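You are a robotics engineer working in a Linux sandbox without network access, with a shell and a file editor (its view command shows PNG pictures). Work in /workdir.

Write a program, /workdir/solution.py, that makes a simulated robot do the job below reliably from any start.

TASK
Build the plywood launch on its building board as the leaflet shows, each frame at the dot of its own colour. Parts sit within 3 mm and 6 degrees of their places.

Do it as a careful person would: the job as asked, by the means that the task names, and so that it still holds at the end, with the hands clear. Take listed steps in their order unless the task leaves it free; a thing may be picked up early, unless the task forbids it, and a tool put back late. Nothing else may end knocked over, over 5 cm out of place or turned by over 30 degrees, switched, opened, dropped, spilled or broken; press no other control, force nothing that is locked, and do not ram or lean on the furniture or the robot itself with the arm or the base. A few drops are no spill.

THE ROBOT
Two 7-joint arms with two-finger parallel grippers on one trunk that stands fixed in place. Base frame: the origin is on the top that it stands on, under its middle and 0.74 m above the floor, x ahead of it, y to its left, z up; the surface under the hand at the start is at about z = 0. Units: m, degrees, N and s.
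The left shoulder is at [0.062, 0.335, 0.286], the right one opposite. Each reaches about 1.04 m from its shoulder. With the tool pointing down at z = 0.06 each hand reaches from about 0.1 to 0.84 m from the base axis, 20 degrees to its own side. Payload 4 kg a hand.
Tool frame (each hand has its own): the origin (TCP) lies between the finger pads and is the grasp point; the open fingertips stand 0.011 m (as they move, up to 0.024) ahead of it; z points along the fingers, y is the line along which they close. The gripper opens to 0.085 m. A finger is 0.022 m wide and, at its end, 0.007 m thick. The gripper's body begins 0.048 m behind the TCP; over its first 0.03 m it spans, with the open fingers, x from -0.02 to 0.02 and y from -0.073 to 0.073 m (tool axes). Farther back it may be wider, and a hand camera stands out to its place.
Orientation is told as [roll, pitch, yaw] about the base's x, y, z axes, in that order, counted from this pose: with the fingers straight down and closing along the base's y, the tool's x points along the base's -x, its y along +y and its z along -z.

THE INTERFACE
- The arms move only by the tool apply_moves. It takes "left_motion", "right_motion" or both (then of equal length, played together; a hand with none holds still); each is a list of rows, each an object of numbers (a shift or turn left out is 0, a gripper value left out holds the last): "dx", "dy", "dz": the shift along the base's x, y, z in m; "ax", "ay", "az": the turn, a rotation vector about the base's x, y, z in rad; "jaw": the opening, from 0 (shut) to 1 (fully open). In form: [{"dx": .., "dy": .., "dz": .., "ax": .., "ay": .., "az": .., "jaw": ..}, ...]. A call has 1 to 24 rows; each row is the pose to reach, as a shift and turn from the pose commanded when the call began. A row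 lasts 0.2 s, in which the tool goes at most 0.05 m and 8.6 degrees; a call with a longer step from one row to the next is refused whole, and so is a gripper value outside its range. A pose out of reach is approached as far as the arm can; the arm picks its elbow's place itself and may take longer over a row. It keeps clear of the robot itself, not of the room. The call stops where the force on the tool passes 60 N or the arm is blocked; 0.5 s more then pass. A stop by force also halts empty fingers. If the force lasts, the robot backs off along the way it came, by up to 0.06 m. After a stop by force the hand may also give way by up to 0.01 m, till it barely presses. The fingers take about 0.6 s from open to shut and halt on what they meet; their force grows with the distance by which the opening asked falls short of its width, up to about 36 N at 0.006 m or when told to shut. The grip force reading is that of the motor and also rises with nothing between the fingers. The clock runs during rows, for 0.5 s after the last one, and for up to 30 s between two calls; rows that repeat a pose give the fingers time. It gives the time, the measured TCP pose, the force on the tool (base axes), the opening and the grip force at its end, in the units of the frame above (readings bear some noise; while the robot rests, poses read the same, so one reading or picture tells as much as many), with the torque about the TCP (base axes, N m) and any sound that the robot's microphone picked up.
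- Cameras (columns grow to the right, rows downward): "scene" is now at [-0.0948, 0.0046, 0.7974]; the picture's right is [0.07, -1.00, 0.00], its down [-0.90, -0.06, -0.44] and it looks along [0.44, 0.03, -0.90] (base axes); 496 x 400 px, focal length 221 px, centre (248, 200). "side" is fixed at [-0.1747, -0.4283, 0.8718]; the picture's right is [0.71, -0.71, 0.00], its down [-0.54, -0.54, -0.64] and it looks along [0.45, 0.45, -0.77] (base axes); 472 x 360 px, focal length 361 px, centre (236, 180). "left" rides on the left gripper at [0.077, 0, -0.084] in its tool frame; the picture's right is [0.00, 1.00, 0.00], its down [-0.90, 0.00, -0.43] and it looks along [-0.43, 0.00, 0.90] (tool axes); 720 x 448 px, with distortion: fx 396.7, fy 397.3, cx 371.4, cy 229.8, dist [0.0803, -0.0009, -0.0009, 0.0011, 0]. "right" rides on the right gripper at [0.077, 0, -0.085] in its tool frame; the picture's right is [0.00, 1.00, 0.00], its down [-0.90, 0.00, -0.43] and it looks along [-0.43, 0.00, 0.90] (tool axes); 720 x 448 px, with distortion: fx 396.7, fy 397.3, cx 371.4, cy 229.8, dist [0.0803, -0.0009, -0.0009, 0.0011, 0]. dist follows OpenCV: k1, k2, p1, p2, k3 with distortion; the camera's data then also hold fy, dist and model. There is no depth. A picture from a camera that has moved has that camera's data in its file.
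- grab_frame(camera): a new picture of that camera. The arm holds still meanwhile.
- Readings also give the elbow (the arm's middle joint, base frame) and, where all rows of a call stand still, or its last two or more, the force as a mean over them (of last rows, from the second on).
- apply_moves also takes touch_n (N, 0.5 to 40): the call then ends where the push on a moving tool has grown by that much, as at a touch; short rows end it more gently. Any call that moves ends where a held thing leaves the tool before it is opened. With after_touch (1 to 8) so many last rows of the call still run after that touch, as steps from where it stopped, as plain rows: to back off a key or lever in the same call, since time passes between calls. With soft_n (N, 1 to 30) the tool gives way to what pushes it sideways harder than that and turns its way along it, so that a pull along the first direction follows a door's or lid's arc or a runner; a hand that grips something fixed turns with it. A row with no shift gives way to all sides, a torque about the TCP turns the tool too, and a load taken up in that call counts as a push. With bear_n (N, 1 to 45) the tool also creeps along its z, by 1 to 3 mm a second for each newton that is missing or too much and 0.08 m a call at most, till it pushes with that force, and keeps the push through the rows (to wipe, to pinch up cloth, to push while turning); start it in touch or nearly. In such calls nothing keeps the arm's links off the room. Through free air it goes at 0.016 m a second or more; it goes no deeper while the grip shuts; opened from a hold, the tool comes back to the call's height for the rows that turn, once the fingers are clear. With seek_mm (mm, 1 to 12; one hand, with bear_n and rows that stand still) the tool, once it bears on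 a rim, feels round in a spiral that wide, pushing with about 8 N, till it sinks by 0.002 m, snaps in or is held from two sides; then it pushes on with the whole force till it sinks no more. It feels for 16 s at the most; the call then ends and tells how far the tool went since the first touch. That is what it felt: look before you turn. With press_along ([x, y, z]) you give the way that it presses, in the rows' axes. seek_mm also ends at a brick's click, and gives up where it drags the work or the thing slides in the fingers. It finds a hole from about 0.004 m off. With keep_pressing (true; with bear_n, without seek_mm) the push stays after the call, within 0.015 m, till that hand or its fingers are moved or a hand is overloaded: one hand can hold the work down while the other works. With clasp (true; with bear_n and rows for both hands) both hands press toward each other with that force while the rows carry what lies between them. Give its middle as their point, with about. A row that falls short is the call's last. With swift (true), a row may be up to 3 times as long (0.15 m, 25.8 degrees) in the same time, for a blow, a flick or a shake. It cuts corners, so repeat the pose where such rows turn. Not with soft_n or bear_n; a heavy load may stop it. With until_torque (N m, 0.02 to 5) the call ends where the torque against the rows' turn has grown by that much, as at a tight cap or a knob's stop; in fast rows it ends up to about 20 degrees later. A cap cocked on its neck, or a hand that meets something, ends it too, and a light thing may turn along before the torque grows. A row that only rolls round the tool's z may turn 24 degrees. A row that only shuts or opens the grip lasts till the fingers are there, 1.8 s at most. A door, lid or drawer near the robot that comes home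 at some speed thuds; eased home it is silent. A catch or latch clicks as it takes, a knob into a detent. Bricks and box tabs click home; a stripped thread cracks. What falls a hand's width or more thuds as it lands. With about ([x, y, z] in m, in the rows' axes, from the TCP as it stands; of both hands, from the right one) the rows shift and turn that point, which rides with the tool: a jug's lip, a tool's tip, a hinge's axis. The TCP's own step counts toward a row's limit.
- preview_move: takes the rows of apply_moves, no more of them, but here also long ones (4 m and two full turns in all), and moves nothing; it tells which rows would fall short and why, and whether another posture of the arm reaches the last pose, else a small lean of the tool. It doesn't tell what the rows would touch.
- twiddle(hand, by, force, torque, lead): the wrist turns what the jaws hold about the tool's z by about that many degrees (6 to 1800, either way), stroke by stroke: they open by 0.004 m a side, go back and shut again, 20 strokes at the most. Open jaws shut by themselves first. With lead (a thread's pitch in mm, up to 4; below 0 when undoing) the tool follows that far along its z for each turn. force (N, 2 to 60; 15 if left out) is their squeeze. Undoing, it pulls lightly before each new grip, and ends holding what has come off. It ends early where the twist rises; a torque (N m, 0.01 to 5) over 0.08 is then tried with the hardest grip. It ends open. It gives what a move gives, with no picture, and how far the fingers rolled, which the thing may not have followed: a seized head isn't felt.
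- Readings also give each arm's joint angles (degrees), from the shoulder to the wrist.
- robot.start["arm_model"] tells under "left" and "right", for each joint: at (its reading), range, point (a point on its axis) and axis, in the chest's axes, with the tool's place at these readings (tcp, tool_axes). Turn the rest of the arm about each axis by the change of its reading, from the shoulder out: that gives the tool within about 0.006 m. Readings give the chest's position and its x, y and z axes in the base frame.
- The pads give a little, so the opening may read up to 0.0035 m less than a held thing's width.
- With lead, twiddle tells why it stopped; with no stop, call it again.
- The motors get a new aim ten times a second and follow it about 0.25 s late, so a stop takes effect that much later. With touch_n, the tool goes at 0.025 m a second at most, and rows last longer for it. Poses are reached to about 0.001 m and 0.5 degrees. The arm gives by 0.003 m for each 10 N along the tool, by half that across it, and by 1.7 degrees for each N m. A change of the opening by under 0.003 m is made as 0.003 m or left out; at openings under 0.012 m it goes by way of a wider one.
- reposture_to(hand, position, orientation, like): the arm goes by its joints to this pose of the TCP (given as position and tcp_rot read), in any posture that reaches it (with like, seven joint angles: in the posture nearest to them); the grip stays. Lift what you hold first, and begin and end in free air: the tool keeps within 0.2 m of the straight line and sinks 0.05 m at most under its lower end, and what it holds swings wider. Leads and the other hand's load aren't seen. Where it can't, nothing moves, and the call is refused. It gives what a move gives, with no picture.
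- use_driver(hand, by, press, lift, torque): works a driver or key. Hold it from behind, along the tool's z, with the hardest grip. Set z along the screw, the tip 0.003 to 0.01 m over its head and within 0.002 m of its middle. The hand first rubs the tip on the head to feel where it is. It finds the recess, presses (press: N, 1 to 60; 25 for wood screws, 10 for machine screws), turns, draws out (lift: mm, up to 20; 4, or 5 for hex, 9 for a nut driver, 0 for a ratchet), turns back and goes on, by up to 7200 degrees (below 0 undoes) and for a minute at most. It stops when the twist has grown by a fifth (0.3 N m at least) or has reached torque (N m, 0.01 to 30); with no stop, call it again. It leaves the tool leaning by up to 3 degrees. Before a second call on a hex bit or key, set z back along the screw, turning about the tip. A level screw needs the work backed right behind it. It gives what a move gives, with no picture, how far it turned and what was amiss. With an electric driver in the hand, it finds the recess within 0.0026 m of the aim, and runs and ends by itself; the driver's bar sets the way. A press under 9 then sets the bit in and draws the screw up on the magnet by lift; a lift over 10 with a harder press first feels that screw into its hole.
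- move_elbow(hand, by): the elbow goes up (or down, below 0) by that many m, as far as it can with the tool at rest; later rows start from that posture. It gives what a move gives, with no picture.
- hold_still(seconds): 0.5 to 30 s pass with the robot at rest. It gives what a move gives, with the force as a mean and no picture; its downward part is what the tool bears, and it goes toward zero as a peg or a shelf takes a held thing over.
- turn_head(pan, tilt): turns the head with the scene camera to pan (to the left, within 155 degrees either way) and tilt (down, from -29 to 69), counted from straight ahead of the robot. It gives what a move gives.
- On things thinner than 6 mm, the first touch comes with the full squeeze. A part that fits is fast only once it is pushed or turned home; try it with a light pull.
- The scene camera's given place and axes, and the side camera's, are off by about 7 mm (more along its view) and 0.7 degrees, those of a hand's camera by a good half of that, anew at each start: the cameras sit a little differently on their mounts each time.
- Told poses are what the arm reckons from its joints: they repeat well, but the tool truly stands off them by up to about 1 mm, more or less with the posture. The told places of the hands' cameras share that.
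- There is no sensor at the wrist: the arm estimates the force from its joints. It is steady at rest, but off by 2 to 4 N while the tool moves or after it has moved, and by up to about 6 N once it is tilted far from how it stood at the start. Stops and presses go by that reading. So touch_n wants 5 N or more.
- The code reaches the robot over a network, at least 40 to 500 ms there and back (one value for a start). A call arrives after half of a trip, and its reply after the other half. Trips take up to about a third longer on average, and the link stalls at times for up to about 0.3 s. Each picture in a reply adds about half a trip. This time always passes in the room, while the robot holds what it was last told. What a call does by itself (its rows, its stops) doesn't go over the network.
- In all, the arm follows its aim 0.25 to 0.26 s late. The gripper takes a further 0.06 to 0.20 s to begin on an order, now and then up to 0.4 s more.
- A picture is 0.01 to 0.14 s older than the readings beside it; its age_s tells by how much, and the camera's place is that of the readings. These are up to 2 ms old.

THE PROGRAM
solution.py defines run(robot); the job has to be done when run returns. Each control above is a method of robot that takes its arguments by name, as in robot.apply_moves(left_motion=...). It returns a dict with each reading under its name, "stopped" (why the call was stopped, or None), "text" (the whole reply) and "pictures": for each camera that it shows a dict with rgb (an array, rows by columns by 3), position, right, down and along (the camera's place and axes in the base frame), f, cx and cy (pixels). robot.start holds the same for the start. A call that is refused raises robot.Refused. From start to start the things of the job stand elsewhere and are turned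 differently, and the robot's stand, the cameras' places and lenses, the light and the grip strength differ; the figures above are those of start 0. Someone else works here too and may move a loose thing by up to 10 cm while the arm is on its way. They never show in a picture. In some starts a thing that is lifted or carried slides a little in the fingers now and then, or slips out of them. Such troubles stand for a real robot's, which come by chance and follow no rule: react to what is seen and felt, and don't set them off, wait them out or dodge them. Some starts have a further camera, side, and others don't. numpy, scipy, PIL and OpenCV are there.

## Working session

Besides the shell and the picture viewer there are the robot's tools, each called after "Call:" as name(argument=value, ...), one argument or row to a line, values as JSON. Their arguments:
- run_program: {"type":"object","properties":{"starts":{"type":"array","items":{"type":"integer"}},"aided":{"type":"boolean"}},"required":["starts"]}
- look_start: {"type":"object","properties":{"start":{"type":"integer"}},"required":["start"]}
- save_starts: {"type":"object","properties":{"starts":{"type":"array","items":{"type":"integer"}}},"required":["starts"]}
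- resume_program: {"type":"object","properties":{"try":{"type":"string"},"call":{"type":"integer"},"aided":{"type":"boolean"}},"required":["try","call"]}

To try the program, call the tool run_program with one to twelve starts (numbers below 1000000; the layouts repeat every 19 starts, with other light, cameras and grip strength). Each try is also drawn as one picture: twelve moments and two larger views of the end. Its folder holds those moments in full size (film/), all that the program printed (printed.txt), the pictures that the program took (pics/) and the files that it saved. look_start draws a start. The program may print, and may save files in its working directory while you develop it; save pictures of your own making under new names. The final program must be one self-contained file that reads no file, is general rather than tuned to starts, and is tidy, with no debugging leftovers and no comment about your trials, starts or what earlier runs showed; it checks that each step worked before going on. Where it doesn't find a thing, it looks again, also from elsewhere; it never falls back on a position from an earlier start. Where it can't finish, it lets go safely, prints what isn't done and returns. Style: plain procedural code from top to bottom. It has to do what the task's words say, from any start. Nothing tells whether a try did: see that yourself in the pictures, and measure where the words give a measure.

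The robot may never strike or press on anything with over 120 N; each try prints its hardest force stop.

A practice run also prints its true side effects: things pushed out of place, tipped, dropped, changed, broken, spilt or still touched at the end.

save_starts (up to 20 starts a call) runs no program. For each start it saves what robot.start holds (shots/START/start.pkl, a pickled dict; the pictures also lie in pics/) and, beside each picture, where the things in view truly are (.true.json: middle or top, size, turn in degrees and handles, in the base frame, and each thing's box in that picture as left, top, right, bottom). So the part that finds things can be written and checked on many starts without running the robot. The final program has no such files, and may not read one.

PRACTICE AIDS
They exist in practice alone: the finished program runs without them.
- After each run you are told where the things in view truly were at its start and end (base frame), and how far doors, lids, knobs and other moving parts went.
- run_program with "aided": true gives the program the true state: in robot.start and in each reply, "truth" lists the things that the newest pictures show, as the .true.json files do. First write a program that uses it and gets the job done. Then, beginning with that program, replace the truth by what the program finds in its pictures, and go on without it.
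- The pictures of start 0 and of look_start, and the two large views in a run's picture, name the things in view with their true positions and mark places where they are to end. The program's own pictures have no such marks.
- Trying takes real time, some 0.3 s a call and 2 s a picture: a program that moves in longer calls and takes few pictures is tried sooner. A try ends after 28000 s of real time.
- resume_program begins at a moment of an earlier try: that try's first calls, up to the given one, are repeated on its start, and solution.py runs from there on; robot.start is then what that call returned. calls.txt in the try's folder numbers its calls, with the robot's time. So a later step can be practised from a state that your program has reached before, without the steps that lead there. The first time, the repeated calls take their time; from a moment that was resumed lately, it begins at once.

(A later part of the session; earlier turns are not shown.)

Call:
run_program(
  starts=[95,96,97,98,99,100,101,102,103,104,105,106],
  aided=true,
)

```text
start 95: the program ran to its end; ended at 5244 s after 1320 calls; force stops 0; side effects: none; picture: runs/024_start95/film.png
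truly, at the start (base frame, m): plywood keel middle [0.445, 0.067, 0.035], turned -90.0 degrees; red dot frame middle [0.235, 0.405, 0.039], turned -90.0 degrees; orange dot frame middle [0.365, 0.3, 0.035], turned -90.0 degrees; yellow dot frame middle [0.365, 0.353, 0.039], turned -90.0 degrees; green dot frame middle [0.235, 0.3, 0.039], turned -90.0 degrees; blue dot frame middle [0.365, 0.405, 0.035], turned -90.0 degrees; purple dot frame middle [0.235, 0.353, 0.039], turned -90.0 degrees; ballast saddle middle [0.458, 0.325, 0.011], turned 11.0 degrees; ballast saddle middle [0.454, 0.45, 0.011], turned 138.0 degrees; deck stringer middle [0.477, 0.142, 0.008], turned -93.0 degrees; deck stringer middle [0.4, 0.07, 0.015], turned -90.0 degrees; aft deck middle [0.286, -0.241, 0.016], turned -97.0 degrees; fore deck middle [0.546, -0.222, 0.009], turned -135.0 degrees; wheelhouse middle [0.167, -0.155, 0.022], turned -9.0 degrees; wheelhouse roof middle [0.053, -0.226, 0.012], turned -177.0 degrees; ship funnel middle [0.089, 0.246, 0.021], turned 64.0 degrees
truly, at the end (base frame, m): plywood keel middle [0.24, 0.067, 0.043], turned -90.0 degrees; red dot frame middle [0.24, 0.205, 0.046], turned -90.0 degrees; orange dot frame middle [0.24, 0.155, 0.043], turned 90.0 degrees; yellow dot frame middle [0.24, 0.105, 0.047], turned 90.0 degrees; green dot frame middle [0.24, 0.055, 0.046], turned -91.0 degrees; blue dot frame middle [0.24, 0.005, 0.043], turned 89.0 degrees; purple dot frame middle [0.24, -0.042, 0.046], turned -90.0 degrees; ballast saddle middle [0.24, 0.079, 0.045], turned 89.0 degrees; ballast saddle middle [0.24, 0.129, 0.045], turned 90.0 degrees; deck stringer middle [0.262, 0.105, 0.066], turned 90.0 degrees; deck stringer middle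 [0.219, 0.105, 0.066], turned -90.0 degrees; aft deck middle [0.241, 0.149, 0.09], turned -90.0 degrees; fore deck middle [0.24, -0.005, 0.083], turned -90.0 degrees; wheelhouse middle [0.24, 0.013, 0.1], turned -90.0 degrees; wheelhouse roof middle [0.241, 0.013, 0.127], turned -90.0 degrees; ship funnel middle [0.241, 0.139, 0.113], turned 63.0 degrees
the keel slipped out of the fingers
the orange frame slipped out of the fingers
the fingers missed the orange frame
the purple frame slipped out of the fingers
the fingers missed the purple frame
the fingers missed the purple frame
the purple frame lay badly and was pushed along
the stringer slipped out of the fingers
the stringer slipped out of the fingers
the bollard slipped out of the fingers
the mast slipped out of the fingers
The launch is built.
t 5243.9 calls 1320 real 8983

start 96: the program ran to its end; ended at 7098 s after 1975 calls; force stops 0; side effects: none; picture: runs/024_start96/film.png
truly, at the start (base frame, m): plywood keel middle [0.495, 0.117, 0.035], turned -90.0 degrees; red dot frame middle [0.285, 0.455, 0.039], turned -90.0 degrees; orange dot frame middle [0.415, 0.35, 0.035], turned -90.0 degrees; yellow dot frame middle [0.415, 0.403, 0.039], turned -90.0 degrees; green dot frame middle [0.285, 0.35, 0.039], turned -90.0 degrees; blue dot frame middle [0.415, 0.455, 0.035], turned -90.0 degrees; purple dot frame middle [0.285, 0.403, 0.039], turned -90.0 degrees; ballast saddle middle [0.182, 0.248, 0.011], turned 81.0 degrees; ballast saddle middle [0.537, 0.155, 0.011], turned 6.0 degrees; deck stringer middle [0.272, 0.015, 0.015], turned 167.0 degrees; deck stringer middle [0.258, 0.168, 0.015], turned -167.0 degrees; aft deck middle [0.428, -0.137, 0.016], turned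 -112.0 degrees; fore deck middle [0.633, -0.14, 0.009], turned 22.0 degrees; wheelhouse middle [0.245, -0.107, 0.022], turned 59.0 degrees; wheelhouse roof middle [0.154, -0.205, 0.012], turned -140.0 degrees; ship funnel middle [0.492, 0.406, 0.021], turned 90.0 degrees
truly, at the end (base frame, m): plywood keel middle [0.29, 0.117, 0.043], turned -90.0 degrees; red dot frame middle [0.29, 0.255, 0.046], turned 90.0 degrees; orange dot frame middle [0.29, 0.205, 0.043], turned -90.0 degrees; yellow dot frame middle [0.29, 0.155, 0.047], turned -89.0 degrees; green dot frame middle [0.29, 0.105, 0.046], turned -90.0 degrees; blue dot frame middle [0.29, 0.055, 0.043], turned -90.0 degrees; purple dot frame middle [0.29, 0.008, 0.046], turned -90.0 degrees; ballast saddle middle [0.29, 0.13, 0.045], turned 90.0 degrees; ballast saddle middle [0.29, 0.178, 0.045], turned -90.0 degrees; deck stringer middle [0.348, 0.555, 0.008], turned -180.0 degrees; deck stringer middle [0.268, 0.155, 0.066], turned 90.0 degrees; aft deck middle [0.29, 0.2, 0.09], turned -90.0 degrees; fore deck middle [0.291, 0.044, 0.083], turned -90.0 degrees; wheelhouse middle [0.291, 0.063, 0.1], turned -91.0 degrees; wheelhouse roof middle [0.291, 0.063, 0.127], turned 89.0 degrees; ship funnel middle [0.29, 0.189, 0.113], turned -29.0 degrees
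the keel slipped out of the fingers
the red frame slipped out of the fingers
the yellow frame slipped out of the fingers
the green frame slipped out of the fingers
the purple frame slipped out of the fingers
the saddle slipped out of the fingers
the stringer slipped out of the fingers
no hand can get at the stringer
the stringer wasn't found
no hand can get at the stringer
the stringer wasn't found
the stringer wasn't found
the stringer wasn't found
the stringer wasn't found
the aft deck slipped out of the fingers
a frame under the aft deck stands askew
the fore deck slipped out of the fingers
the roof slipped out of the fingers
the bollard slipped out of the fingers
the bollard slipped out of the fingers
the bollard needs another grip
Not fitted: stringer
t 7097.7 calls 1975 real 14276

start 97: the program ran to its end; ended at 6116 s after 1576 calls; force stops 0; side effects: none; picture: runs/024_start97/film.png
truly, at the start (base frame, m): plywood keel middle [0.495, 0.017, 0.035], turned -90.0 degrees; red dot frame middle [0.285, 0.355, 0.039], turned -90.0 degrees; orange dot frame middle [0.415, 0.25, 0.035], turned -90.0 degrees; yellow dot frame middle [0.415, 0.303, 0.039], turned -90.0 degrees; green dot frame middle [0.285, 0.25, 0.039], turned -90.0 degrees; blue dot frame middle [0.415, 0.355, 0.035], turned -90.0 degrees; purple dot frame middle [0.285, 0.303, 0.039], turned -90.0 degrees; ballast saddle middle [0.104, 0.17, 0.011], turned 98.0 degrees; ballast saddle middle [0.507, 0.218, 0.011], turned -151.0 degrees; deck stringer middle [0.261, 0.067, 0.015], turned 23.0 degrees; deck stringer middle [0.594, -0.167, 0.008], turned -7.0 degrees; aft deck middle [0.395, -0.256, 0.016], turned -85.0 degrees; fore deck middle [0.653, -0.284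, 0.009], turned 7.0 degrees; wheelhouse middle [0.17, -0.04, 0.022], turned -164.0 degrees; wheelhouse roof middle [0.163, -0.261, 0.012], turned 62.0 degrees; ship funnel middle [0.374, 0.438, 0.021], turned -44.0 degrees
truly, at the end (base frame, m): plywood keel middle [0.29, 0.018, 0.043], turned -90.0 degrees; red dot frame middle [0.29, 0.155, 0.046], turned -90.0 degrees; orange dot frame middle [0.29, 0.105, 0.043], turned -90.0 degrees; yellow dot frame middle [0.29, 0.055, 0.047], turned 90.0 degrees; green dot frame middle [0.29, 0.006, 0.046], turned -90.0 degrees; blue dot frame middle [0.29, -0.045, 0.043], turned -90.0 degrees; purple dot frame middle [0.291, -0.091, 0.046], turned -90.0 degrees; ballast saddle middle [0.29, 0.081, 0.045], turned -90.0 degrees; ballast saddle middle [0.29, 0.031, 0.045], turned -90.0 degrees; deck stringer middle [0.268, 0.055, 0.066], turned 90.0 degrees; deck stringer middle [0.312, 0.055, 0.066], turned 90.0 degrees; aft deck middle [0.291, 0.102, 0.09], turned -90.0 degrees; fore deck middle [0.291, -0.053, 0.083], turned -90.0 degrees; wheelhouse middle [0.291, -0.034, 0.1], turned -90.0 degrees; wheelhouse roof middle [0.292, -0.034, 0.127], turned 90.0 degrees; ship funnel middle [0.29, 0.091, 0.113], turned 42.0 degrees
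the red frame slipped out of the fingers
the red frame wasn't seen in the hand
the yellow frame slipped out of the fingers
the green frame slipped out of the fingers
the blue frame slipped out of the fingers
the left hand didn't get there (it fell short)
the blue frame slipped out of the fingers
the purple frame slipped out of the fingers
the stringer slipped out of the fingers
the stringer doesn't seem to sit in its place
the fore deck slipped out of the fingers
a frame under the fore deck stands askew
the funnel slipped out of the fingers
the mast slipped out of the fingers
The launch is built.
t 6115.9 calls 1576 real 9981

start 98: the program ran to its end; ended at 7910 s after 2482 calls; force stops 0; side effects: none; picture: runs/024_start98/film.png
truly, at the start (base frame, m): plywood keel middle [0.495, -0.083, 0.035], turned -90.0 degrees; red dot frame middle [0.285, 0.255, 0.039], turned -90.0 degrees; orange dot frame middle [0.415, 0.15, 0.035], turned -90.0 degrees; yellow dot frame middle [0.415, 0.203, 0.039], turned -90.0 degrees; green dot frame middle [0.285, 0.15, 0.039], turned -90.0 degrees; blue dot frame middle [0.415, 0.255, 0.035], turned -90.0 degrees; purple dot frame middle [0.285, 0.203, 0.039], turned -90.0 degrees; ballast saddle middle [0.157, 0.234, 0.011], turned 47.0 degrees; ballast saddle middle [0.468, 0.31, 0.011], turned 95.0 degrees; deck stringer middle [0.322, -0.183, 0.015], turned 2.0 degrees; deck stringer middle [0.288, -0.074, 0.015], turned -135.0 degrees; aft deck middle [0.399, -0.338, 0.016], turned -84.0 degrees; fore deck middle [0.589, -0.356, 0.009], turned 21.0 degrees; wheelhouse middle [0.097, -0.186, 0.022], turned -25.0 degrees; wheelhouse roof middle [0.209, -0.371, 0.012], turned 3.0 degrees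; ship funnel middle [0.392, -0.234, 0.021], turned -94.0 degrees
truly, at the end (base frame, m): plywood keel middle [0.29, -0.082, 0.043], turned -90.0 degrees; red dot frame middle [0.29, 0.055, 0.047], turned 90.0 degrees; orange dot frame middle [0.29, 0.005, 0.043], turned -90.0 degrees; yellow dot frame middle [0.29, -0.045, 0.047], turned 90.0 degrees; green dot frame middle [0.29, -0.095, 0.047], turned 90.0 degrees; blue dot frame middle [0.29, -0.144, 0.043], turned 86.0 degrees; purple dot frame middle [0.29, -0.192, 0.047], turned 90.0 degrees; ballast saddle middle [0.29, -0.068, 0.045], turned 91.0 degrees; deck stringer middle [0.312, -0.046, 0.066], turned -90.0 degrees; deck stringer middle [0.268, -0.069, 0.072], turned -90.0 degrees; aft deck middle [0.291, -0.001, 0.092], turned -90.0 degrees; fore deck middle [0.44, -0.364, 0.009], turned -135.0 degrees; wheelhouse middle [0.097, -0.186, 0.022], turned -25.0 degrees; wheelhouse roof middle [0.209, -0.371, 0.012], turned 3.0 degrees; ship funnel middle [0.392, -0.234, 0.021], turned -94.0 degrees; deck bollard middle [0.298, -0.371, 0.009], turned -82.0 degrees
the fingers met something on the way to the stringer
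the keel slipped out of the fingers
the orange frame slipped out of the fingers
the purple frame slipped out of the fingers
the stringer lay badly and was pushed along
the stringer lay badly and was pushed along
the stringer lay badly and was pushed along
the stringer lay badly and was pushed along
the fingers missed the stringer
the fingers missed the stringer
the stringer lay badly and was pushed along
the aft deck slipped out of the fingers
the aft deck doesn't seem to sit in its place
the aft deck didn't go home
the aft deck doesn't seem to sit in its place
the aft deck didn't go home
the aft deck doesn't seem to sit in its place
the aft deck doesn't seem to sit in its place
a frame under the fore deck stands askew
the fore deck didn't go home
the fore deck didn't go home
the fore deck didn't go home
the fore deck didn't go home
the fore deck didn't go home
the fore deck didn't go home
the fore deck didn't go home
Not fitted: fore deck, funnel, wheelhouse, roof, bollard, bollard, mast
t 7910.0 calls 2482 real 14002

start 99: the program ran to its end; ended at 5577 s after 1389 calls; force stops 0; side effects: none; picture: runs/024_start99/film.png
truly, at the start (base frame, m): plywood keel middle [0.495, -0.033, 0.035], turned -90.0 degrees; red dot frame middle [0.285, 0.305, 0.039], turned -90.0 degrees; orange dot frame middle [0.415, 0.2, 0.035], turned -90.0 degrees; yellow dot frame middle [0.415, 0.253, 0.039], turned -90.0 degrees; green dot frame middle [0.285, 0.2, 0.039], turned -90.0 degrees; blue dot frame middle [0.415, 0.305, 0.035], turned -90.0 degrees; purple dot frame middle [0.285, 0.253, 0.039], turned -90.0 degrees; ballast saddle middle [0.492, 0.335, 0.011], turned 43.0 degrees; ballast saddle middle [0.418, 0.125, 0.011], turned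 32.0 degrees; deck stringer middle [0.303, 0.008, 0.015], turned -165.0 degrees; deck stringer middle [0.45, -0.03, 0.015], turned -90.0 degrees; aft deck middle [0.43, -0.307, 0.016], turned -88.0 degrees; fore deck middle [0.611, -0.254, 0.009], turned -161.0 degrees; wheelhouse middle [0.261, -0.282, 0.022], turned 165.0 degrees; wheelhouse roof middle [0.15, -0.101, 0.012], turned 72.0 degrees; ship funnel middle [0.279, 0.387, 0.021], turned 112.0 degrees
truly, at the end (base frame, m): plywood keel middle [0.29, -0.033, 0.043], turned -90.0 degrees; red dot frame middle [0.29, 0.104, 0.046], turned 90.0 degrees; orange dot frame middle [0.29, 0.054, 0.043], turned -90.0 degrees; yellow dot frame middle [0.29, 0.004, 0.047], turned 90.0 degrees; green dot frame middle [0.29, -0.046, 0.046], turned 91.0 degrees; blue dot frame middle [0.29, -0.096, 0.043], turned 91.0 degrees; purple dot frame middle [0.29, -0.143, 0.046], turned 89.0 degrees; ballast saddle middle [0.29, 0.03, 0.045], turned -91.0 degrees; ballast saddle middle [0.29, -0.021, 0.045], turned -91.0 degrees; deck stringer middle [0.268, 0.005, 0.066], turned 90.0 degrees; deck stringer middle [0.312, 0.005, 0.066], turned -90.0 degrees; aft deck middle [0.29, 0.051, 0.09], turned -90.0 degrees; fore deck middle [0.29, -0.105, 0.083], turned -90.0 degrees; wheelhouse middle [0.29, -0.086, 0.1], turned -89.0 degrees; wheelhouse roof middle [0.29, -0.086, 0.127], turned 91.0 degrees; ship funnel middle [0.29, 0.04, 0.113], turned -157.0 degrees
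the stringer slipped out of the fingers
the keel slipped out of the fingers
the red frame slipped out of the fingers
the yellow frame slipped out of the fingers
the blue frame slipped out of the fingers
the purple frame slipped out of the fingers
the saddle slipped out of the fingers
the stringer slipped out of the fingers
the stringer slipped out of the fingers
the bollard slipped out of the fingers
the mast slipped out of the fingers
The launch is built.
t 5577.1 calls 1389 real 9855

start 100: the program ran to its end; ended at 5309 s after 1341 calls; force stops 0; side effects: none; picture: runs/024_start100/film.png
truly, at the start (base frame, m): plywood keel middle [0.495, -0.083, 0.035], turned -90.0 degrees; red dot frame middle [0.285, 0.255, 0.039], turned -90.0 degrees; orange dot frame middle [0.415, 0.15, 0.035], turned -90.0 degrees; yellow dot frame middle [0.415, 0.203, 0.039], turned -90.0 degrees; green dot frame middle [0.285, 0.15, 0.039], turned -90.0 degrees; blue dot frame middle [0.415, 0.255, 0.035], turned -90.0 degrees; purple dot frame middle [0.285, 0.203, 0.039], turned -90.0 degrees; ballast saddle middle [0.151, -0.083, 0.011], turned -27.0 degrees; ballast saddle middle [0.47, 0.316, 0.011], turned 9.0 degrees; deck stringer middle [0.405, -0.08, 0.015], turned -90.0 degrees; deck stringer middle [0.533, -0.077, 0.008], turned 86.0 degrees; aft deck middle [0.405, -0.354, 0.016], turned -90.0 degrees; fore deck middle [0.592, -0.413, 0.009], turned -126.0 degrees; wheelhouse middle [0.304, -0.314, 0.022], turned -149.0 degrees; wheelhouse roof middle [0.241, -0.423, 0.012], turned 63.0 degrees; ship funnel middle [0.154, 0.253, 0.021], turned 47.0 degrees
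truly, at the end (base frame, m): plywood keel middle [0.29, -0.083, 0.043], turned -90.0 degrees; red dot frame middle [0.29, 0.055, 0.046], turned 90.0 degrees; orange dot frame middle [0.29, 0.005, 0.043], turned -90.0 degrees; yellow dot frame middle [0.29, -0.045, 0.047], turned 90.0 degrees; green dot frame middle [0.29, -0.095, 0.046], turned 91.0 degrees; blue dot frame middle [0.29, -0.145, 0.043], turned 88.0 degrees; purple dot frame middle [0.29, -0.192, 0.046], turned 91.0 degrees; ballast saddle middle [0.29, -0.071, 0.045], turned -90.0 degrees; ballast saddle middle [0.29, -0.021, 0.045], turned -90.0 degrees; deck stringer middle [0.268, -0.045, 0.066], turned -90.0 degrees; deck stringer middle [0.312, -0.045, 0.066], turned -90.0 degrees; aft deck middle [0.291, 0.0, 0.09], turned -90.0 degrees; fore deck middle [0.29, -0.155, 0.083], turned -90.0 degrees; wheelhouse middle [0.29, -0.136, 0.1], turned -90.0 degrees; wheelhouse roof middle [0.29, -0.136, 0.127], turned -90.0 degrees; ship funnel middle [0.291, -0.011, 0.113], turned 53.0 degrees
the orange frame slipped out of the fingers
the yellow frame slipped out of the fingers
the blue frame slipped out of the fingers
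the purple frame slipped out of the fingers
the saddle slipped out of the fingers
the saddle isn't where it was
the stringer slipped out of the fingers
the stringer slipped out of the fingers
the aft deck slipped out of the fingers
the right arm has no way that the robot takes
the bollard slipped out of the fingers
the mast slipped out of the fingers
The launch is built.
t 5308.8 calls 1341 real 9868

start 101: the program ran to its end; ended at 5302 s after 1349 calls; force stops 0; side effects: none; picture: runs/024_start101/film.png
truly, at the start (base frame, m): plywood keel middle [0.445, 0.067, 0.035], turned -90.0 degrees; red dot frame middle [0.235, 0.405, 0.039], turned -90.0 degrees; orange dot frame middle [0.365, 0.3, 0.035], turned -90.0 degrees; yellow dot frame middle [0.365, 0.353, 0.039], turned -90.0 degrees; green dot frame middle [0.235, 0.3, 0.039], turned -90.0 degrees; blue dot frame middle [0.365, 0.405, 0.035], turned -90.0 degrees; purple dot frame middle [0.235, 0.353, 0.039], turned -90.0 degrees; ballast saddle middle [0.465, 0.475, 0.011], turned -143.0 degrees; ballast saddle middle [0.354, 0.501, 0.011], turned -148.0 degrees; deck stringer middle [0.378, 0.267, 0.01], turned -7.0 degrees; deck stringer middle [0.174, -0.048, 0.014], turned 136.0 degrees; aft deck middle [0.355, -0.204, 0.016], turned -90.0 degrees; fore deck middle [0.499, -0.244, 0.009], turned -104.0 degrees; wheelhouse middle [0.223, -0.198, 0.022], turned 94.0 degrees; wheelhouse roof middle [0.043, -0.201, 0.012], turned 73.0 degrees; ship funnel middle [0.123, 0.128, 0.021], turned 180.0 degrees
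truly, at the end (base frame, m): plywood keel middle [0.24, 0.067, 0.043], turned -90.0 degrees; red dot frame middle [0.24, 0.205, 0.046], turned -87.0 degrees; orange dot frame middle [0.24, 0.155, 0.043], turned 88.0 degrees; yellow dot frame middle [0.24, 0.105, 0.047], turned 89.0 degrees; green dot frame middle [0.24, 0.055, 0.046], turned 90.0 degrees; blue dot frame middle [0.24, 0.005, 0.043], turned -90.0 degrees; purple dot frame middle [0.24, -0.042, 0.046], turned 90.0 degrees; ballast saddle middle [0.24, 0.13, 0.045], turned -90.0 degrees; ballast saddle middle [0.24, 0.08, 0.045], turned 90.0 degrees; deck stringer middle [0.218, 0.105, 0.066], turned -90.0 degrees; deck stringer middle [0.262, 0.106, 0.066], turned 90.0 degrees; aft deck middle [0.24, 0.151, 0.09], turned -89.0 degrees; fore deck middle [0.241, -0.005, 0.083], turned -90.0 degrees; wheelhouse middle [0.241, 0.014, 0.1], turned -89.0 degrees; wheelhouse roof middle [0.241, 0.013, 0.127], turned 91.0 degrees; ship funnel middle [0.241, 0.14, 0.113], turned -154.0 degrees
the yellow frame slipped out of the fingers
the purple frame slipped out of the fingers
the saddle slipped out of the fingers
the saddle isn't where it was
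the saddle lay badly and was pushed along
the saddle slipped out of the fingers
the saddle slipped out of the fingers
the saddle needs another grip
the stringer slipped out of the fingers
the stringer slipped out of the fingers
a frame under the fore deck stands askew
the funnel slipped out of the fingers
the roof slipped out of the fingers
The launch is built.
t 5301.8 calls 1349 real 9410

start 102: the program ran to its end; ended at 6407 s after 1493 calls; force stops 0; side effects: none; picture: runs/024_start102/film.png
truly, at the start (base frame, m): plywood keel middle [0.445, 0.067, 0.035], turned -90.0 degrees; red dot frame middle [0.235, 0.405, 0.039], turned -90.0 degrees; orange dot frame middle [0.365, 0.3, 0.035], turned -90.0 degrees; yellow dot frame middle [0.365, 0.353, 0.039], turned -90.0 degrees; green dot frame middle [0.235, 0.3, 0.039], turned -90.0 degrees; blue dot frame middle [0.365, 0.405, 0.035], turned -90.0 degrees; purple dot frame middle [0.235, 0.353, 0.039], turned -90.0 degrees; ballast saddle middle [0.542, 0.447, 0.011], turned -22.0 degrees; ballast saddle middle [0.473, 0.432, 0.011], turned -154.0 degrees; deck stringer middle [0.329, -0.018, 0.008], turned -89.0 degrees; deck stringer middle [0.402, 0.019, 0.014], turned 87.0 degrees; aft deck middle [0.283, -0.248, 0.016], turned 5.0 degrees; fore deck middle [0.562, -0.236, 0.009], turned -94.0 degrees; wheelhouse middle [0.41, -0.174, 0.022], turned -19.0 degrees; wheelhouse roof middle [0.063, -0.221, 0.012], turned -100.0 degrees; ship funnel middle [0.064, 0.087, 0.021], turned 163.0 degrees
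truly, at the end (base frame, m): plywood keel middle [0.24, 0.067, 0.043], turned -90.0 degrees; red dot frame middle [0.24, 0.205, 0.046], turned 91.0 degrees; orange dot frame middle [0.24, 0.155, 0.043], turned 91.0 degrees; yellow dot frame middle [0.24, 0.105, 0.047], turned -90.0 degrees; green dot frame middle [0.24, 0.055, 0.046], turned -90.0 degrees; blue dot frame middle [0.24, 0.005, 0.043], turned -90.0 degrees; purple dot frame middle [0.241, -0.042, 0.046], turned -90.0 degrees; ballast saddle middle [0.24, 0.08, 0.045], turned 90.0 degrees; deck stringer middle [0.262, 0.106, 0.066], turned 90.0 degrees; deck stringer middle [0.218, 0.104, 0.066], turned -90.0 degrees; aft deck middle [0.241, 0.151, 0.09], turned -90.0 degrees; fore deck middle [0.241, -0.004, 0.083], turned -90.0 degrees; wheelhouse middle [0.241, 0.015, 0.1], turned -89.0 degrees; wheelhouse roof middle [0.242, 0.015, 0.127], turned 91.0 degrees; ship funnel middle [0.241, 0.14, 0.113], turned -170.0 degrees; deck bollard middle [0.264, 0.19, 0.086], turned -25.0 degrees
the red frame slipped out of the fingers
the green frame slipped out of the fingers
the purple frame slipped out of the fingers
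the saddle slipped out of the fingers
the saddle slipped out of the fingers
the stringer slipped out of the fingers
the fingers met something on the way to the stringer
the aft deck isn't where it was
the fore deck slipped out of the fingers
the wheelhouse slipped out of the fingers
the bollard slipped out of the fingers
the bollard slipped out of the fingers
the mast slipped out of the fingers
The launch is built.
t 6406.5 calls 1493 real 10723

start 103: the program did not end by itself; ended at 1088 s after 385 calls; force stops 0; side effects: none; picture: runs/024_start103/film.png
truly, at the start (base frame, m): plywood keel middle [0.445, -0.133, 0.035], turned -90.0 degrees; red dot frame middle [0.235, 0.205, 0.039], turned -90.0 degrees; orange dot frame middle [0.365, 0.1, 0.035], turned -90.0 degrees; yellow dot frame middle [0.365, 0.153, 0.039], turned -90.0 degrees; green dot frame middle [0.235, 0.1, 0.039], turned -90.0 degrees; blue dot frame middle [0.365, 0.205, 0.035], turned -90.0 degrees; purple dot frame middle [0.235, 0.153, 0.039], turned -90.0 degrees; ballast saddle middle [0.503, 0.204, 0.011], turned 90.0 degrees; ballast saddle middle [0.611, 0.214, 0.011], turned 180.0 degrees; deck stringer middle [0.268, -0.068, 0.015], turned 178.0 degrees; deck stringer middle [0.4, -0.13, 0.015], turned -90.0 degrees; aft deck middle [0.358, -0.422, 0.016], turned -87.0 degrees; fore deck middle [0.546, -0.398, 0.009], turned 75.0 degrees; wheelhouse middle [0.242, -0.376, 0.022], turned -173.0 degrees; wheelhouse roof middle [0.221, -0.464, 0.012], turned -176.0 degrees; ship funnel middle [0.482, -0.052, 0.021], turned -145.0 degrees
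truly, at the end (base frame, m): plywood keel middle [0.24, -0.133, 0.043], turned -90.0 degrees; red dot frame middle [0.24, 0.005, 0.047], turned 90.0 degrees; orange dot frame middle [0.24, -0.045, 0.043], turned 90.0 degrees; yellow dot frame middle [0.24, -0.095, 0.047], turned -90.0 degrees; green dot frame middle [-0.057, -0.073, 0.002], turned -103.0 degrees; blue dot frame middle [0.365, 0.205, 0.035], turned -90.0 degrees; purple dot frame middle [0.235, 0.153, 0.039], turned -90.0 degrees; ballast saddle middle [0.503, 0.204, 0.011], turned 90.0 degrees; ballast saddle middle [0.611, 0.214, 0.011], turned 180.0 degrees; deck stringer middle [0.15, 0.128, 0.008], turned -90.0 degrees; deck stringer middle [0.4, -0.13, 0.015], turned -90.0 degrees; aft deck middle [0.358, -0.422, 0.016], turned -87.0 degrees; fore deck middle [0.546, -0.398, 0.009], turned 75.0 degrees; wheelhouse middle [0.242, -0.376, 0.022], turned -173.0 degrees; wheelhouse roof middle [0.221, -0.464, 0.012], turned -176.0 degrees; ship funnel middle [0.482, -0.052, 0.021], turned -145.0 degrees
the keel slipped out of the fingers
the yellow frame slipped out of the fingers
the green frame slipped out of the fingers
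the left arm has no clear way

start 104: the program ran to its end; ended at 7932 s after 1929 calls; force stops 0; side effects: none; picture: runs/024_start104/film.png
truly, at the start (base frame, m): plywood keel middle [0.395, 0.017, 0.035], turned -90.0 degrees; red dot frame middle [0.185, 0.355, 0.039], turned -90.0 degrees; orange dot frame middle [0.315, 0.25, 0.035], turned -90.0 degrees; yellow dot frame middle [0.315, 0.303, 0.039], turned -90.0 degrees; green dot frame middle [0.185, 0.25, 0.039], turned -90.0 degrees; blue dot frame middle [0.315, 0.355, 0.035], turned -90.0 degrees; purple dot frame middle [0.185, 0.303, 0.039], turned -90.0 degrees; ballast saddle middle [0.39, 0.209, 0.011], turned -106.0 degrees; ballast saddle middle [0.404, 0.352, 0.011], turned -1.0 degrees; deck stringer middle [0.083, 0.086, 0.008], turned 89.0 degrees; deck stringer middle [0.159, -0.088, 0.015], turned 7.0 degrees; aft deck middle [0.279, -0.256, 0.016], turned -99.0 degrees; fore deck middle [0.475, -0.285, 0.009], turned -63.0 degrees; wheelhouse middle [0.322, -0.123, 0.022], turned 174.0 degrees; wheelhouse roof middle [0.101, -0.198, 0.012], turned -35.0 degrees; ship funnel middle [0.299, 0.188, 0.021], turned -139.0 degrees
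truly, at the end (base frame, m): plywood keel middle [0.19, 0.017, 0.043], turned -90.0 degrees; red dot frame middle [0.19, 0.155, 0.046], turned 89.0 degrees; orange dot frame middle [0.19, 0.105, 0.043], turned 90.0 degrees; yellow dot frame middle [0.19, 0.055, 0.047], turned -91.0 degrees; green dot frame middle [0.19, 0.005, 0.046], turned -91.0 degrees; blue dot frame middle [0.19, -0.045, 0.043], turned -91.0 degrees; purple dot frame middle [0.19, -0.092, 0.046], turned -90.0 degrees; ballast saddle middle [0.19, 0.029, 0.045], turned 90.0 degrees; deck stringer middle [0.212, 0.055, 0.066], turned 90.0 degrees; deck stringer middle [0.168, 0.055, 0.066], turned -90.0 degrees; aft deck middle [0.19, 0.101, 0.09], turned -90.0 degrees; fore deck middle [0.191, -0.055, 0.083], turned -90.0 degrees; wheelhouse middle [0.192, -0.036, 0.1], turned -90.0 degrees; wheelhouse roof middle [0.192, -0.036, 0.127], turned 90.0 degrees; ship funnel middle [0.19, 0.091, 0.113], turned 81.0 degrees; deck bollard middle [0.214, 0.14, 0.086], turned -37.0 degrees
the keel slipped out of the fingers
the red frame slipped out of the fingers
the orange frame slipped out of the fingers
the green frame slipped out of the fingers
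the saddle slipped out of the fingers
the saddle slipped out of the fingers
the stringer slipped out of the fingers
the stringer slipped out of the fingers
the funnel slipped out of the fingers
the wheelhouse slipped out of the fingers
the wheelhouse slipped out of the fingers
the roof slipped out of the fingers
the bollard slipped out of the fingers
no hand can get at the bollard
the bollard wasn't found
the bollard wasn't found
the bollard wasn't found
the bollard wasn't found
the bollard wasn't found
the bollard wasn't found
Not fitted: bollard
t 7931.7 calls 1929 real 13653

start 105: the program ran to its end; ended at 6893 s after 1822 calls; force stops 0; side effects: none; picture: runs/024_start105/film.png
truly, at the start (base frame, m): plywood keel middle [0.495, 0.017, 0.035], turned -90.0 degrees; red dot frame middle [0.285, 0.355, 0.039], turned -90.0 degrees; orange dot frame middle [0.415, 0.25, 0.035], turned -90.0 degrees; yellow dot frame middle [0.415, 0.303, 0.039], turned -90.0 degrees; green dot frame middle [0.285, 0.25, 0.039], turned -90.0 degrees; blue dot frame middle [0.415, 0.355, 0.035], turned -90.0 degrees; purple dot frame middle [0.285, 0.303, 0.039], turned -90.0 degrees; ballast saddle middle [0.373, 0.012, 0.011], turned 88.0 degrees; ballast saddle middle [0.235, 0.406, 0.011], turned -19.0 degrees; deck stringer middle [0.405, 0.02, 0.015], turned -90.0 degrees; deck stringer middle [0.438, 0.074, 0.01], turned -90.0 degrees; aft deck middle [0.408, -0.248, 0.016], turned -118.0 degrees; fore deck middle [0.618, -0.283, 0.009], turned -43.0 degrees; wheelhouse middle [0.142, 0.022, 0.022], turned -89.0 degrees; wheelhouse roof middle [0.126, -0.233, 0.012], turned 19.0 degrees; ship funnel middle [0.496, 0.364, 0.021], turned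 164.0 degrees
truly, at the end (base frame, m): plywood keel middle [0.29, 0.017, 0.043], turned -90.0 degrees; red dot frame middle [0.29, 0.155, 0.046], turned 90.0 degrees; orange dot frame middle [0.29, 0.105, 0.043], turned 91.0 degrees; yellow dot frame middle [0.29, 0.055, 0.047], turned -89.0 degrees; green dot frame middle [0.29, 0.005, 0.046], turned 91.0 degrees; blue dot frame middle [0.29, -0.045, 0.043], turned 90.0 degrees; purple dot frame middle [0.29, -0.092, 0.046], turned 90.0 degrees; ballast saddle middle [0.29, 0.029, 0.045], turned -90.0 degrees; ballast saddle middle [0.29, 0.081, 0.045], turned 90.0 degrees; deck stringer middle [0.371, 0.032, 0.002], turned -90.0 degrees; deck stringer middle [0.312, 0.053, 0.066], turned 90.0 degrees; aft deck middle [0.29, 0.101, 0.09], turned -90.0 degrees; fore deck middle [0.291, -0.054, 0.083], turned -89.0 degrees; wheelhouse middle [0.291, -0.035, 0.1], turned -89.0 degrees; wheelhouse roof middle [0.291, -0.035, 0.127], turned -89.0 degrees; ship funnel middle [0.29, 0.09, 0.113], turned 43.0 degrees
the red frame slipped out of the fingers
the orange frame slipped out of the fingers
the orange frame lay badly and was pushed along
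the yellow frame slipped out of the fingers
the green frame slipped out of the fingers
the blue frame slipped out of the fingers
the saddle needs another grip
the stringer slipped out of the fingers
the stringer lay badly and was pushed along
the stringer lay badly and was pushed along
the stringer lay badly and was pushed along
the stringer lay badly and was pushed along
the stringer lay badly and was pushed along
the stringer lay badly and was pushed along
the stringer lay badly and was pushed along
the aft deck slipped out of the fingers
a frame under the aft deck stands askew
a frame under the fore deck stands askew
the roof slipped out of the fingers
the bollard slipped out of the fingers
the bollard slipped out of the fingers
the mast slipped out of the fingers
Not fitted: stringer
t 6892.4 calls 1822 real 12541

start 106: the program ran to its end; ended at 10994 s after 2681 calls; force stops 0; side effects: none; picture: runs/024_start106/film.png
truly, at the start (base frame, m): plywood keel middle [0.495, 0.117, 0.035], turned -90.0 degrees; red dot frame middle [0.285, 0.455, 0.039], turned -90.0 degrees; orange dot frame middle [0.415, 0.35, 0.035], turned -90.0 degrees; yellow dot frame middle [0.415, 0.403, 0.039], turned -90.0 degrees; green dot frame middle [0.285, 0.35, 0.039], turned -90.0 degrees; blue dot frame middle [0.415, 0.455, 0.035], turned -90.0 degrees; purple dot frame middle [0.285, 0.403, 0.039], turned -90.0 degrees; ballast saddle middle [0.152, 0.329, 0.011], turned -91.0 degrees; ballast saddle middle [0.329, 0.537, 0.011], turned 61.0 degrees; deck stringer middle [0.251, 0.044, 0.015], turned -1.0 degrees; deck stringer middle [0.45, 0.12, 0.015], turned -90.0 degrees; aft deck middle [0.41, -0.161, 0.016], turned -6.0 degrees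; fore deck middle [0.661, -0.141, 0.009], turned 158.0 degrees; wheelhouse middle [0.079, -0.172, 0.022], turned -46.0 degrees; wheelhouse roof middle [0.188, -0.104, 0.012], turned 102.0 degrees; ship funnel middle [0.14, 0.209, 0.021], turned -89.0 degrees
truly, at the end (base frame, m): plywood keel middle [0.29, 0.117, 0.043], turned -90.0 degrees; red dot frame middle [0.29, 0.254, 0.046], turned -92.0 degrees; orange dot frame middle [0.29, 0.205, 0.043], turned -90.0 degrees; yellow dot frame middle [0.29, 0.154, 0.047], turned -90.0 degrees; green dot frame middle [0.29, 0.104, 0.046], turned 90.0 degrees; blue dot frame middle [0.29, 0.054, 0.043], turned 90.0 degrees; purple dot frame middle [0.29, 0.007, 0.046], turned -90.0 degrees; ballast saddle middle [0.29, 0.13, 0.045], turned -90.0 degrees; ballast saddle middle [0.29, 0.18, 0.045], turned 90.0 degrees; deck stringer middle [0.268, 0.154, 0.066], turned 90.0 degrees; deck stringer middle [0.312, 0.154, 0.066], turned -90.0 degrees; aft deck middle [0.291, 0.199, 0.09], turned -90.0 degrees; fore deck middle [0.291, 0.044, 0.083], turned -90.0 degrees; wheelhouse middle [0.291, 0.063, 0.1], turned -90.0 degrees; wheelhouse roof middle [0.29, 0.063, 0.127], turned 90.0 degrees; ship funnel middle [0.291, 0.189, 0.113], turned 8.0 degrees
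the keel slipped out of the fingers
the orange frame slipped out of the fingers
the orange frame doesn't seem to sit in its place
the yellow frame slipped out of the fingers
the purple frame slipped out of the fingers
the saddle slipped out of the fingers
the saddle needs another grip
the stringer slipped out of the fingers
a frame under the aft deck stands askew
a frame under the fore deck stands askew
the funnel slipped out of the fingers
the funnel isn't where it was
the wheelhouse slipped out of the fingers
the roof slipped out of the fingers
no hand can get at the bollard
the bollard wasn't found
no hand can get at the bollard
no hand can get at the bollard
no hand can get at the bollard
no hand can get at the bollard
the bollard wasn't found
the bollard wasn't found
the bollard wasn't found
no hand can get at the bollard
no hand can get at the bollard
no hand can get at the bollard
no hand can get at the bollard
no hand can get at the bollard
no hand can get at the bollard
no hand can get at the bollard
the mast slipped out of the fingers
the mast lay badly and was pushed along
the mast lay badly and was pushed along
the mast lay badly and was pushed along
no hand can get at the mast
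no hand can get at the mast
no hand can get at the mast
no hand can get at the mast
Not fitted: bollard, bollard, mast
t 10993.6 calls 2681 real 16973
```

```bash
cd /workdir; python3 sm.py 024 | grep -E "start|!|SKIP|tw\(|N\(|last" | cut -c1-330
```

```text
024_start100
   486 8 saddle: g23.8/1 D [0.83 134,-82,7,4,-18,52] g23.8/1 !535 saddle isn't where it was! [0.73 77,-124,0,0,0,51] g23.8/0 ok
   778 11 aft deck: g31.8/0 D [0.86 92,42,79,171,-5,-25] g76.8/15 H0 !848 right arm has no way that robot takes! A [0.78 -283,226,0,0,0,44] g31.8/0 ok
   last: 1252 18 mast: ok
024_start101
   415 7 saddle: g23.8/0 SLIP@429 [0.82 -258,227,0,0,0,160] g23.8/0 !461 saddle isn't where it was! [0.83 -180,192,0,0,0,160] g23.8/0 P(-109,-19) [0.78 -281,163,0,0,0,19] g23.8/0 D [0.72 -147,200,0,0,0,-5] g23.8/1 ok
   933 12 fore deck: g37.2/0 tw(green -6.5) !949 a frame under fore deck stands askew! A g4/2 g37.2/0 ok
   last: 1311 18 mast: ok
024_start102
   469 7 saddle: g23.8/0 D [0.79 88,34,34,-180,0,-98] N(yellow frame True 0.23) [0.78 101,0,11,0,0,173] g23.6/14 H1 ok
   754 10 stringer: g4/2 !762 fingers met something on way to stringer! [0.98 222,90,0,0,0,-179] g4/1 ok
   834 11 aft deck: g4/1 g31.8/1 !851 aft deck isn't where it was! g31.8/1 ok
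   last: 1384 18 mast: ok
024_start103
   288 4 green frame: g4/0 D unseen !346 left arm has no clear way! unseen
   last: 288 4 green frame: unseen
024_start104
   31 0 keel: g4/1 A g4/2 D [0.81 144,50,12,0,0,0] N(mast False 0.27) [0.69 -14,189,4,0,0,60] g4/0 ok
   150 1 red frame: g4/2 D [0.84 -74,3,8,54,81,-1] N(green frame False 0.32) [0.79 -94,-5,4,0,-8,0] g70/15 H2 ok
   284 2 orange frame: g4/0 D [0.78 29,-1,50,37,90,37] N(funnel False 0.22) [0.77 -6,93,0,0,0,126] g62/13 H2 ok
   448 4 green frame: g4/2 D [0.79 150,0,12,0,0,-5] N(stringer False 0.43) [0.87 69,-107,0,0,0,-1]
   881 10 stringer: g4/4 D [0.81 98,-77,11,99,3,-13] N(bollard False 0.2) [0.81 35,-84,1,0,0,71] g10/17 H1 ok
   1445 16 bollard: g14/2 D [0.58 223,119,4,-97,44,83] !1492 no hand can get at bollard! [0.45 207,123,10,-90,32,-96] unseen unseen !1571 bollard wasn't found! unseen unseen !1623 bollard wasn't found! unseen unseen !1675 bollard wasn't found! [0.4 -18,195,16,-180,0,-56] unseen !1748 bollard wasn't found! unseen unseen !1800 bol
   last: 1889 18 mast: ok
024_start105
   139 2 orange frame: g4/0 D [0.8 -62,105,16,4,90,-175] N(green frame False 0.16) N(yellow frame False 0.36) [0.81 -147,124,4,0,-9,0] [0.83 -94,-20,4,0,-8,0] P(31,5) [0.83 -61,133,16,-16,90,-161] g62/12 H2 ok
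   535 5 blue frame: g4/0 D [0.77 -60,107,7,71,-88,-174] N(stringer False 0.22) [0.94 81,145,8,89,-2,0] g77/13 H0 ok
   797 9 stringer: g4/3 D [0.96 128,92,2,92,0,-1] P(11,-2) [0.94 136,91,2,-90,0,179] P(-11,-2) [0.93 129,90,2,91,0,-1] P(11,-2) [0.92 137,88,2,-92,0,179] P(11,-2) [0.93 144,88,2,91,0,-1] P(-19,3) [0.89 129,88,2,90,0,0] P(-19,3) [0.89 114,89,2,90,0,0] P(11,-2) SKIP
   1138 11 aft deck: f g4/0 g31.8/1 D [0.9 403,120,0,0,0,-32] g31.8/0 tw(red -4.2) !1203 a frame under aft deck stands askew! A [0.84 420,90,0,0,0,-90] g4/0 g31.8/0 ok
   1286 12 fore deck: g37.2/1 tw(blue -6.5) !1302 a frame under fore deck stands askew! A g4/0 g37.2/0 gap6.6 ok
   last: 1718 18 mast: ok
024_start106
   218 2 orange frame: g4/0 D [0.75 -18,112,3,0,85,-1] g62/16 H2 ok !321 orange frame doesn't seem to sit in its place! [0.83 49,-1,12,0,0,177]
   514 6 purple frame: g4/4 D [0.77 92,14,28,82,28,-139] N(orange frame True 0.22) [0.79 50,-1,12,0,0,6] g4/9 ok
   868 11 aft deck: f g4/5 g4/1 g31.8/1 tw(yellow -3.8) !908 a frame under aft deck stands askew! A g4/1 g31.8/1 ok
   968 12 fore deck: g37.2/1 tw(purple -6.3) !989 a frame under fore deck stands askew! A g4/5 g37.2/0 ok
   1046 13 funnel: g24/1 D [0.59 70,-60,24,93,84,-176] g24/13 !1097 funnel isn't where it was! [0.59 71,-59,23,90,45,-178] g24/13 W H0 ok
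   1189 14 wheelhouse: g44/0 D [0.82 287,-75,25,-11,90,-128] N(roof False 0.26) [0.72 349,-104,1,0,0,-168] g44/10 H0 ok
   1392 16 bollard: [0.66 71,-4,116,-85,48,38] !1426 no hand can get at bollard! [0.37 -92,117,10,143,65,38] [0.52 62,-7,127,143,-31,122] unseen !1508 bollard wasn't found! [0.64 192,-4,130,-135,9,2] !1546 no hand can get at bollard! [0.49 222,121,4,54,19,-108] [0.58 190,0,139,172,16,-170] !1614 no hand can get at bollard! [0.61
   1859 17 bollard: unseen [0.4 -150,1,11,106,-4,-179] !1922 bollard wasn't found! [0.64 80,2,89,106,14,-176] !1956 no hand can get at bollard! [0.52 62,-6,127,133,2,152] [0.84 66,1,135,-180,0,-16] !2040 no hand can get at bollard! [0.4 59,121,13,114,7,-82] [0.59 64,-6,125,-132,-22,9] !2098 no hand can get at bollard! [0.38 59,1
   2405 18 mast: g8.6/0 D [0.73 112,94,4,-87,-70,106] P(11,2) [0.73 115,95,4,-86,-72,106] P(11,2) [0.7 122,95,4,-88,-47,108] P(19,3) [0.7 132,69,3,-86,-69,86] !2579 no hand can get at mast! [0.73 132,69,3,76,85,-104] !2612 no hand can get at mast! [0.7 131,69,3,-81,82,99] !2645 no hand can get at mast! [0.73 132,69,3,-88,-59,88]
   last: 2405 18 mast: SKIP
024_start95
   175 2 orange frame: g4/1 D [0.87 -94,132,21,180,-72,44] g62/19 !225 fingers missed orange frame! [0.87 -94,132,21,-180,72,-136] g62/19 H2 ok
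   421 6 purple frame: g4/4 D [0.9 217,37,14,91,-90,94] g69/32 !475 fingers missed purple frame! [0.89 220,37,14,85,-90,96] g69/25 !515 fingers missed purple frame! [0.9 223,37,14,-167,-90,-15] g69/24 P(16,9) [0.9 236,41,14,98,-90,71] g69/19 H4 ok
   last: 1214 18 mast: ok
024_start96
   304 3 yellow frame: g4/0 D [0.86 -136,86,6,49,90,1] N(green frame False 0.31) [0.77 -96,-7,4,0,8,0] g62/17 W H2 ok
   832 10 stringer: g4/1 D unseen [0.66 136,8,24,-114,-1,-180] !889 no hand can get at stringer! [0.47 119,12,26,90,0,0] unseen [0.49 136,11,26,-90,0,180] !972 stringer wasn't found! [0.9 143,-1,-1,0,0,-180] N(roof False 0.42) [0.78 460,-136,1,0,0,-50] !1033 no hand can get at stringer! [0.44 160,11,25,90,0,0] [0.48 95,12,28,48,
   1311 11 aft deck: f g4/1 g31.8/1 D [0.81 248,80,18,7,0,2] g45.8/2 tw(yellow 6.4) !1382 a frame under aft deck stands askew! A [0.86 420,120,0,0,0,-90] g4/1 g31.8/1 ok
   last: 1936 18 mast: ok
024_start97
   87 1 red frame: g4/1 D [0.87 -204,-157,2,121,90,136] g62/26 H4 !144 red frame wasn't seen in hand! A [0.88 -366,22,3,88,-90,99] g70/15 H0 ok
   465 5 blue frame: g4/0 SLIP@476 !479 left hand didn't get there (it fell short)! [0.89 -201,124,4,0,0,0] g4/1 D [0.81 214,0,50,6,-90,-6] g77/11 H0 ok
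   790 9 stringer: g4/1 D [0.88 -163,101,10,92,-4,-105] g10/12 H1 ok !897 stringer doesn't seem to sit in its place! [0.86 104,-22,61,1,-1,180] g4/1 ok
   1046 12 fore deck: g37.2/1 D [0.85 352,246,0,0,0,90] g37.2/1 tw(blue 6.1) !1106 a frame under fore deck stands askew! A [0.82 420,119,0,0,0,-45] g4/0 g37.2/0 ok
   last: 1472 18 mast: ok
024_start98
   26 0 keel: g4/2 !34 fingers met something on way to stringer! [0.85 129,-2,6,0,0,-45] g4/2 A g4/1 A g4/1 D [0.49 138,213,5,20,-1,1] [0.8 138,206,6,8,0,0] [0.73 38,-125,14,-103,1,0] g4/1 gap6.7 ok
   507 6 purple frame: g4/3 D [0.79 86,43,40,107,-6,-174] N(stringer False 0.4) [0.71 64,-111,12,-74,0,-179] g4/13 H5 ok
   954 10 stringer: g10/13 !967 fingers missed stringer! [0.79 148,-90,8,-79,3,-11] g10/16 !1002 fingers missed stringer! [0.79 149,-89,8,-77,3,-11] g10/15 P(-0,-19) [0.76 148,-94,8,-85,4,-9] g10/18 H1 ok
   1109 11 aft deck: f g46/4 g31.8/0 D [0.78 56,-2,81,0,0,15] g31.8/0 ok !1256 aft deck doesn't seem to sit in its place! [0.79 54,0,77,-1,2,0] g31.8/0 gap3.1 gap3.5 !1367 aft deck didn't go home! A [0.79 419,91,1,0,0,180] g31.8/0 ok !1475 aft deck doesn't seem to sit in its place! [0.81 52,0,77,-1,2,0] g31.8/0 !1605 aft deck di
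   1826 12 fore deck: g37.2/1 tw(purple -4.7) !1844 a frame under fore deck stands askew! A g46/4 g37.2/0 gap3.2 gap3.1 gap3.2 gap3.1 !1937 fore deck didn't go home! A g37.2/0 gap3.4 !2027 fore deck didn't go home! A g37.2/0 gap3.1 !2113 fore deck didn't go home! A g37.2/0 gap3.2 gap3.2 gap3.3 !2199 fore deck didn't go home! A g
   last: 1826 12 fore deck: A
024_start99
   last: 1309 18 mast: ok
```

```bash
cd /workdir; tail -12 runs/024_start103/notes.txt | cut -c1-200; tail -5 runs/024_start103/printed.txt; tail -4 runs/024_start103/calls.txt | cut -c1-200; free -m; dmesg 2>/dev/null | tail -5; cat /sys/fs/cgroup/memory.max /sys/fs/cgroup/memory.events 2>/dev/null; df -h /workdir | tail -1; ls -la --time-style=full-iso runs/024_start103/ | tail -8
```

```text
 297  773 shut 0.004 21.6 [1.1, -0.1, -1.7]
 301  779 DROP green frame 0.28 [-27.3 -13.0 104.8 | 5.3 -5.1 -148.6]
 302  781 LOST None 0.016 [236.6 30.6 174.2 | 174.9 -5.3 -147.9]
 303  782 then None 0.016
 303  782 TROUBLE the green frame slipped out of the fingers
 317  817 fallen green frame 0.37 [-78.5 -85.9 65.3 | 178.2 -1.1 -90.5]
 317  817 dump 5
 342  908 fallen green frame 0.77 [89.0 -264.1 2.9 | 21.7 89.8 -84.5]
 342  908 dump 6
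 346  947 TROUBLE the left arm has no clear way
 360  994 fallen green frame 0.41 [-172.9 -78.6 72.5 | -178.3 -4.9 -89.4]
 360  994 dump 7
the keel slipped out of the fingers
the yellow frame slipped out of the fingers
the green frame slipped out of the fingers
the left arm has no clear way
382 1084.1 s reposture_to
383 1084.4 s grab_frame
384 1087.1 s reposture_to
385 1087.4 s grab_frame
               total        used        free      shared  buff/cache   available
Mem:            3984         379        3410          13         438        3605
Swap:              0           0           0
/dev/vda        252G  7.1G   75G   9% /
-rw-r--r--  1 agent agent   16246 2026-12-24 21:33:14.767335417 +0000 st_62.pkl
-rw-r--r--  1 agent agent   16523 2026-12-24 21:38:34.263070777 +0000 st_80.pkl
-rw-r--r--  1 agent agent   15929 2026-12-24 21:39:11.527069104 +0000 st_93.pkl
-rw-r--r--  1 agent agent   15673 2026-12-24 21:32:11.990352112 +0000 state_0.pkl
-rw-r--r--  1 agent agent   16214 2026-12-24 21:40:26.681369185 +0000 state_1.pkl
-rw-r--r--  1 agent agent   16419 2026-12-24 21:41:30.668570691 +0000 state_2.pkl
-rw-r--r--  1 agent agent   16617 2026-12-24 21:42:38.332472388 +0000 state_3.pkl
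-rw-r--r--  1 agent agent   16821 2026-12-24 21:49:09.471042251 +0000 state_4.pkl
```

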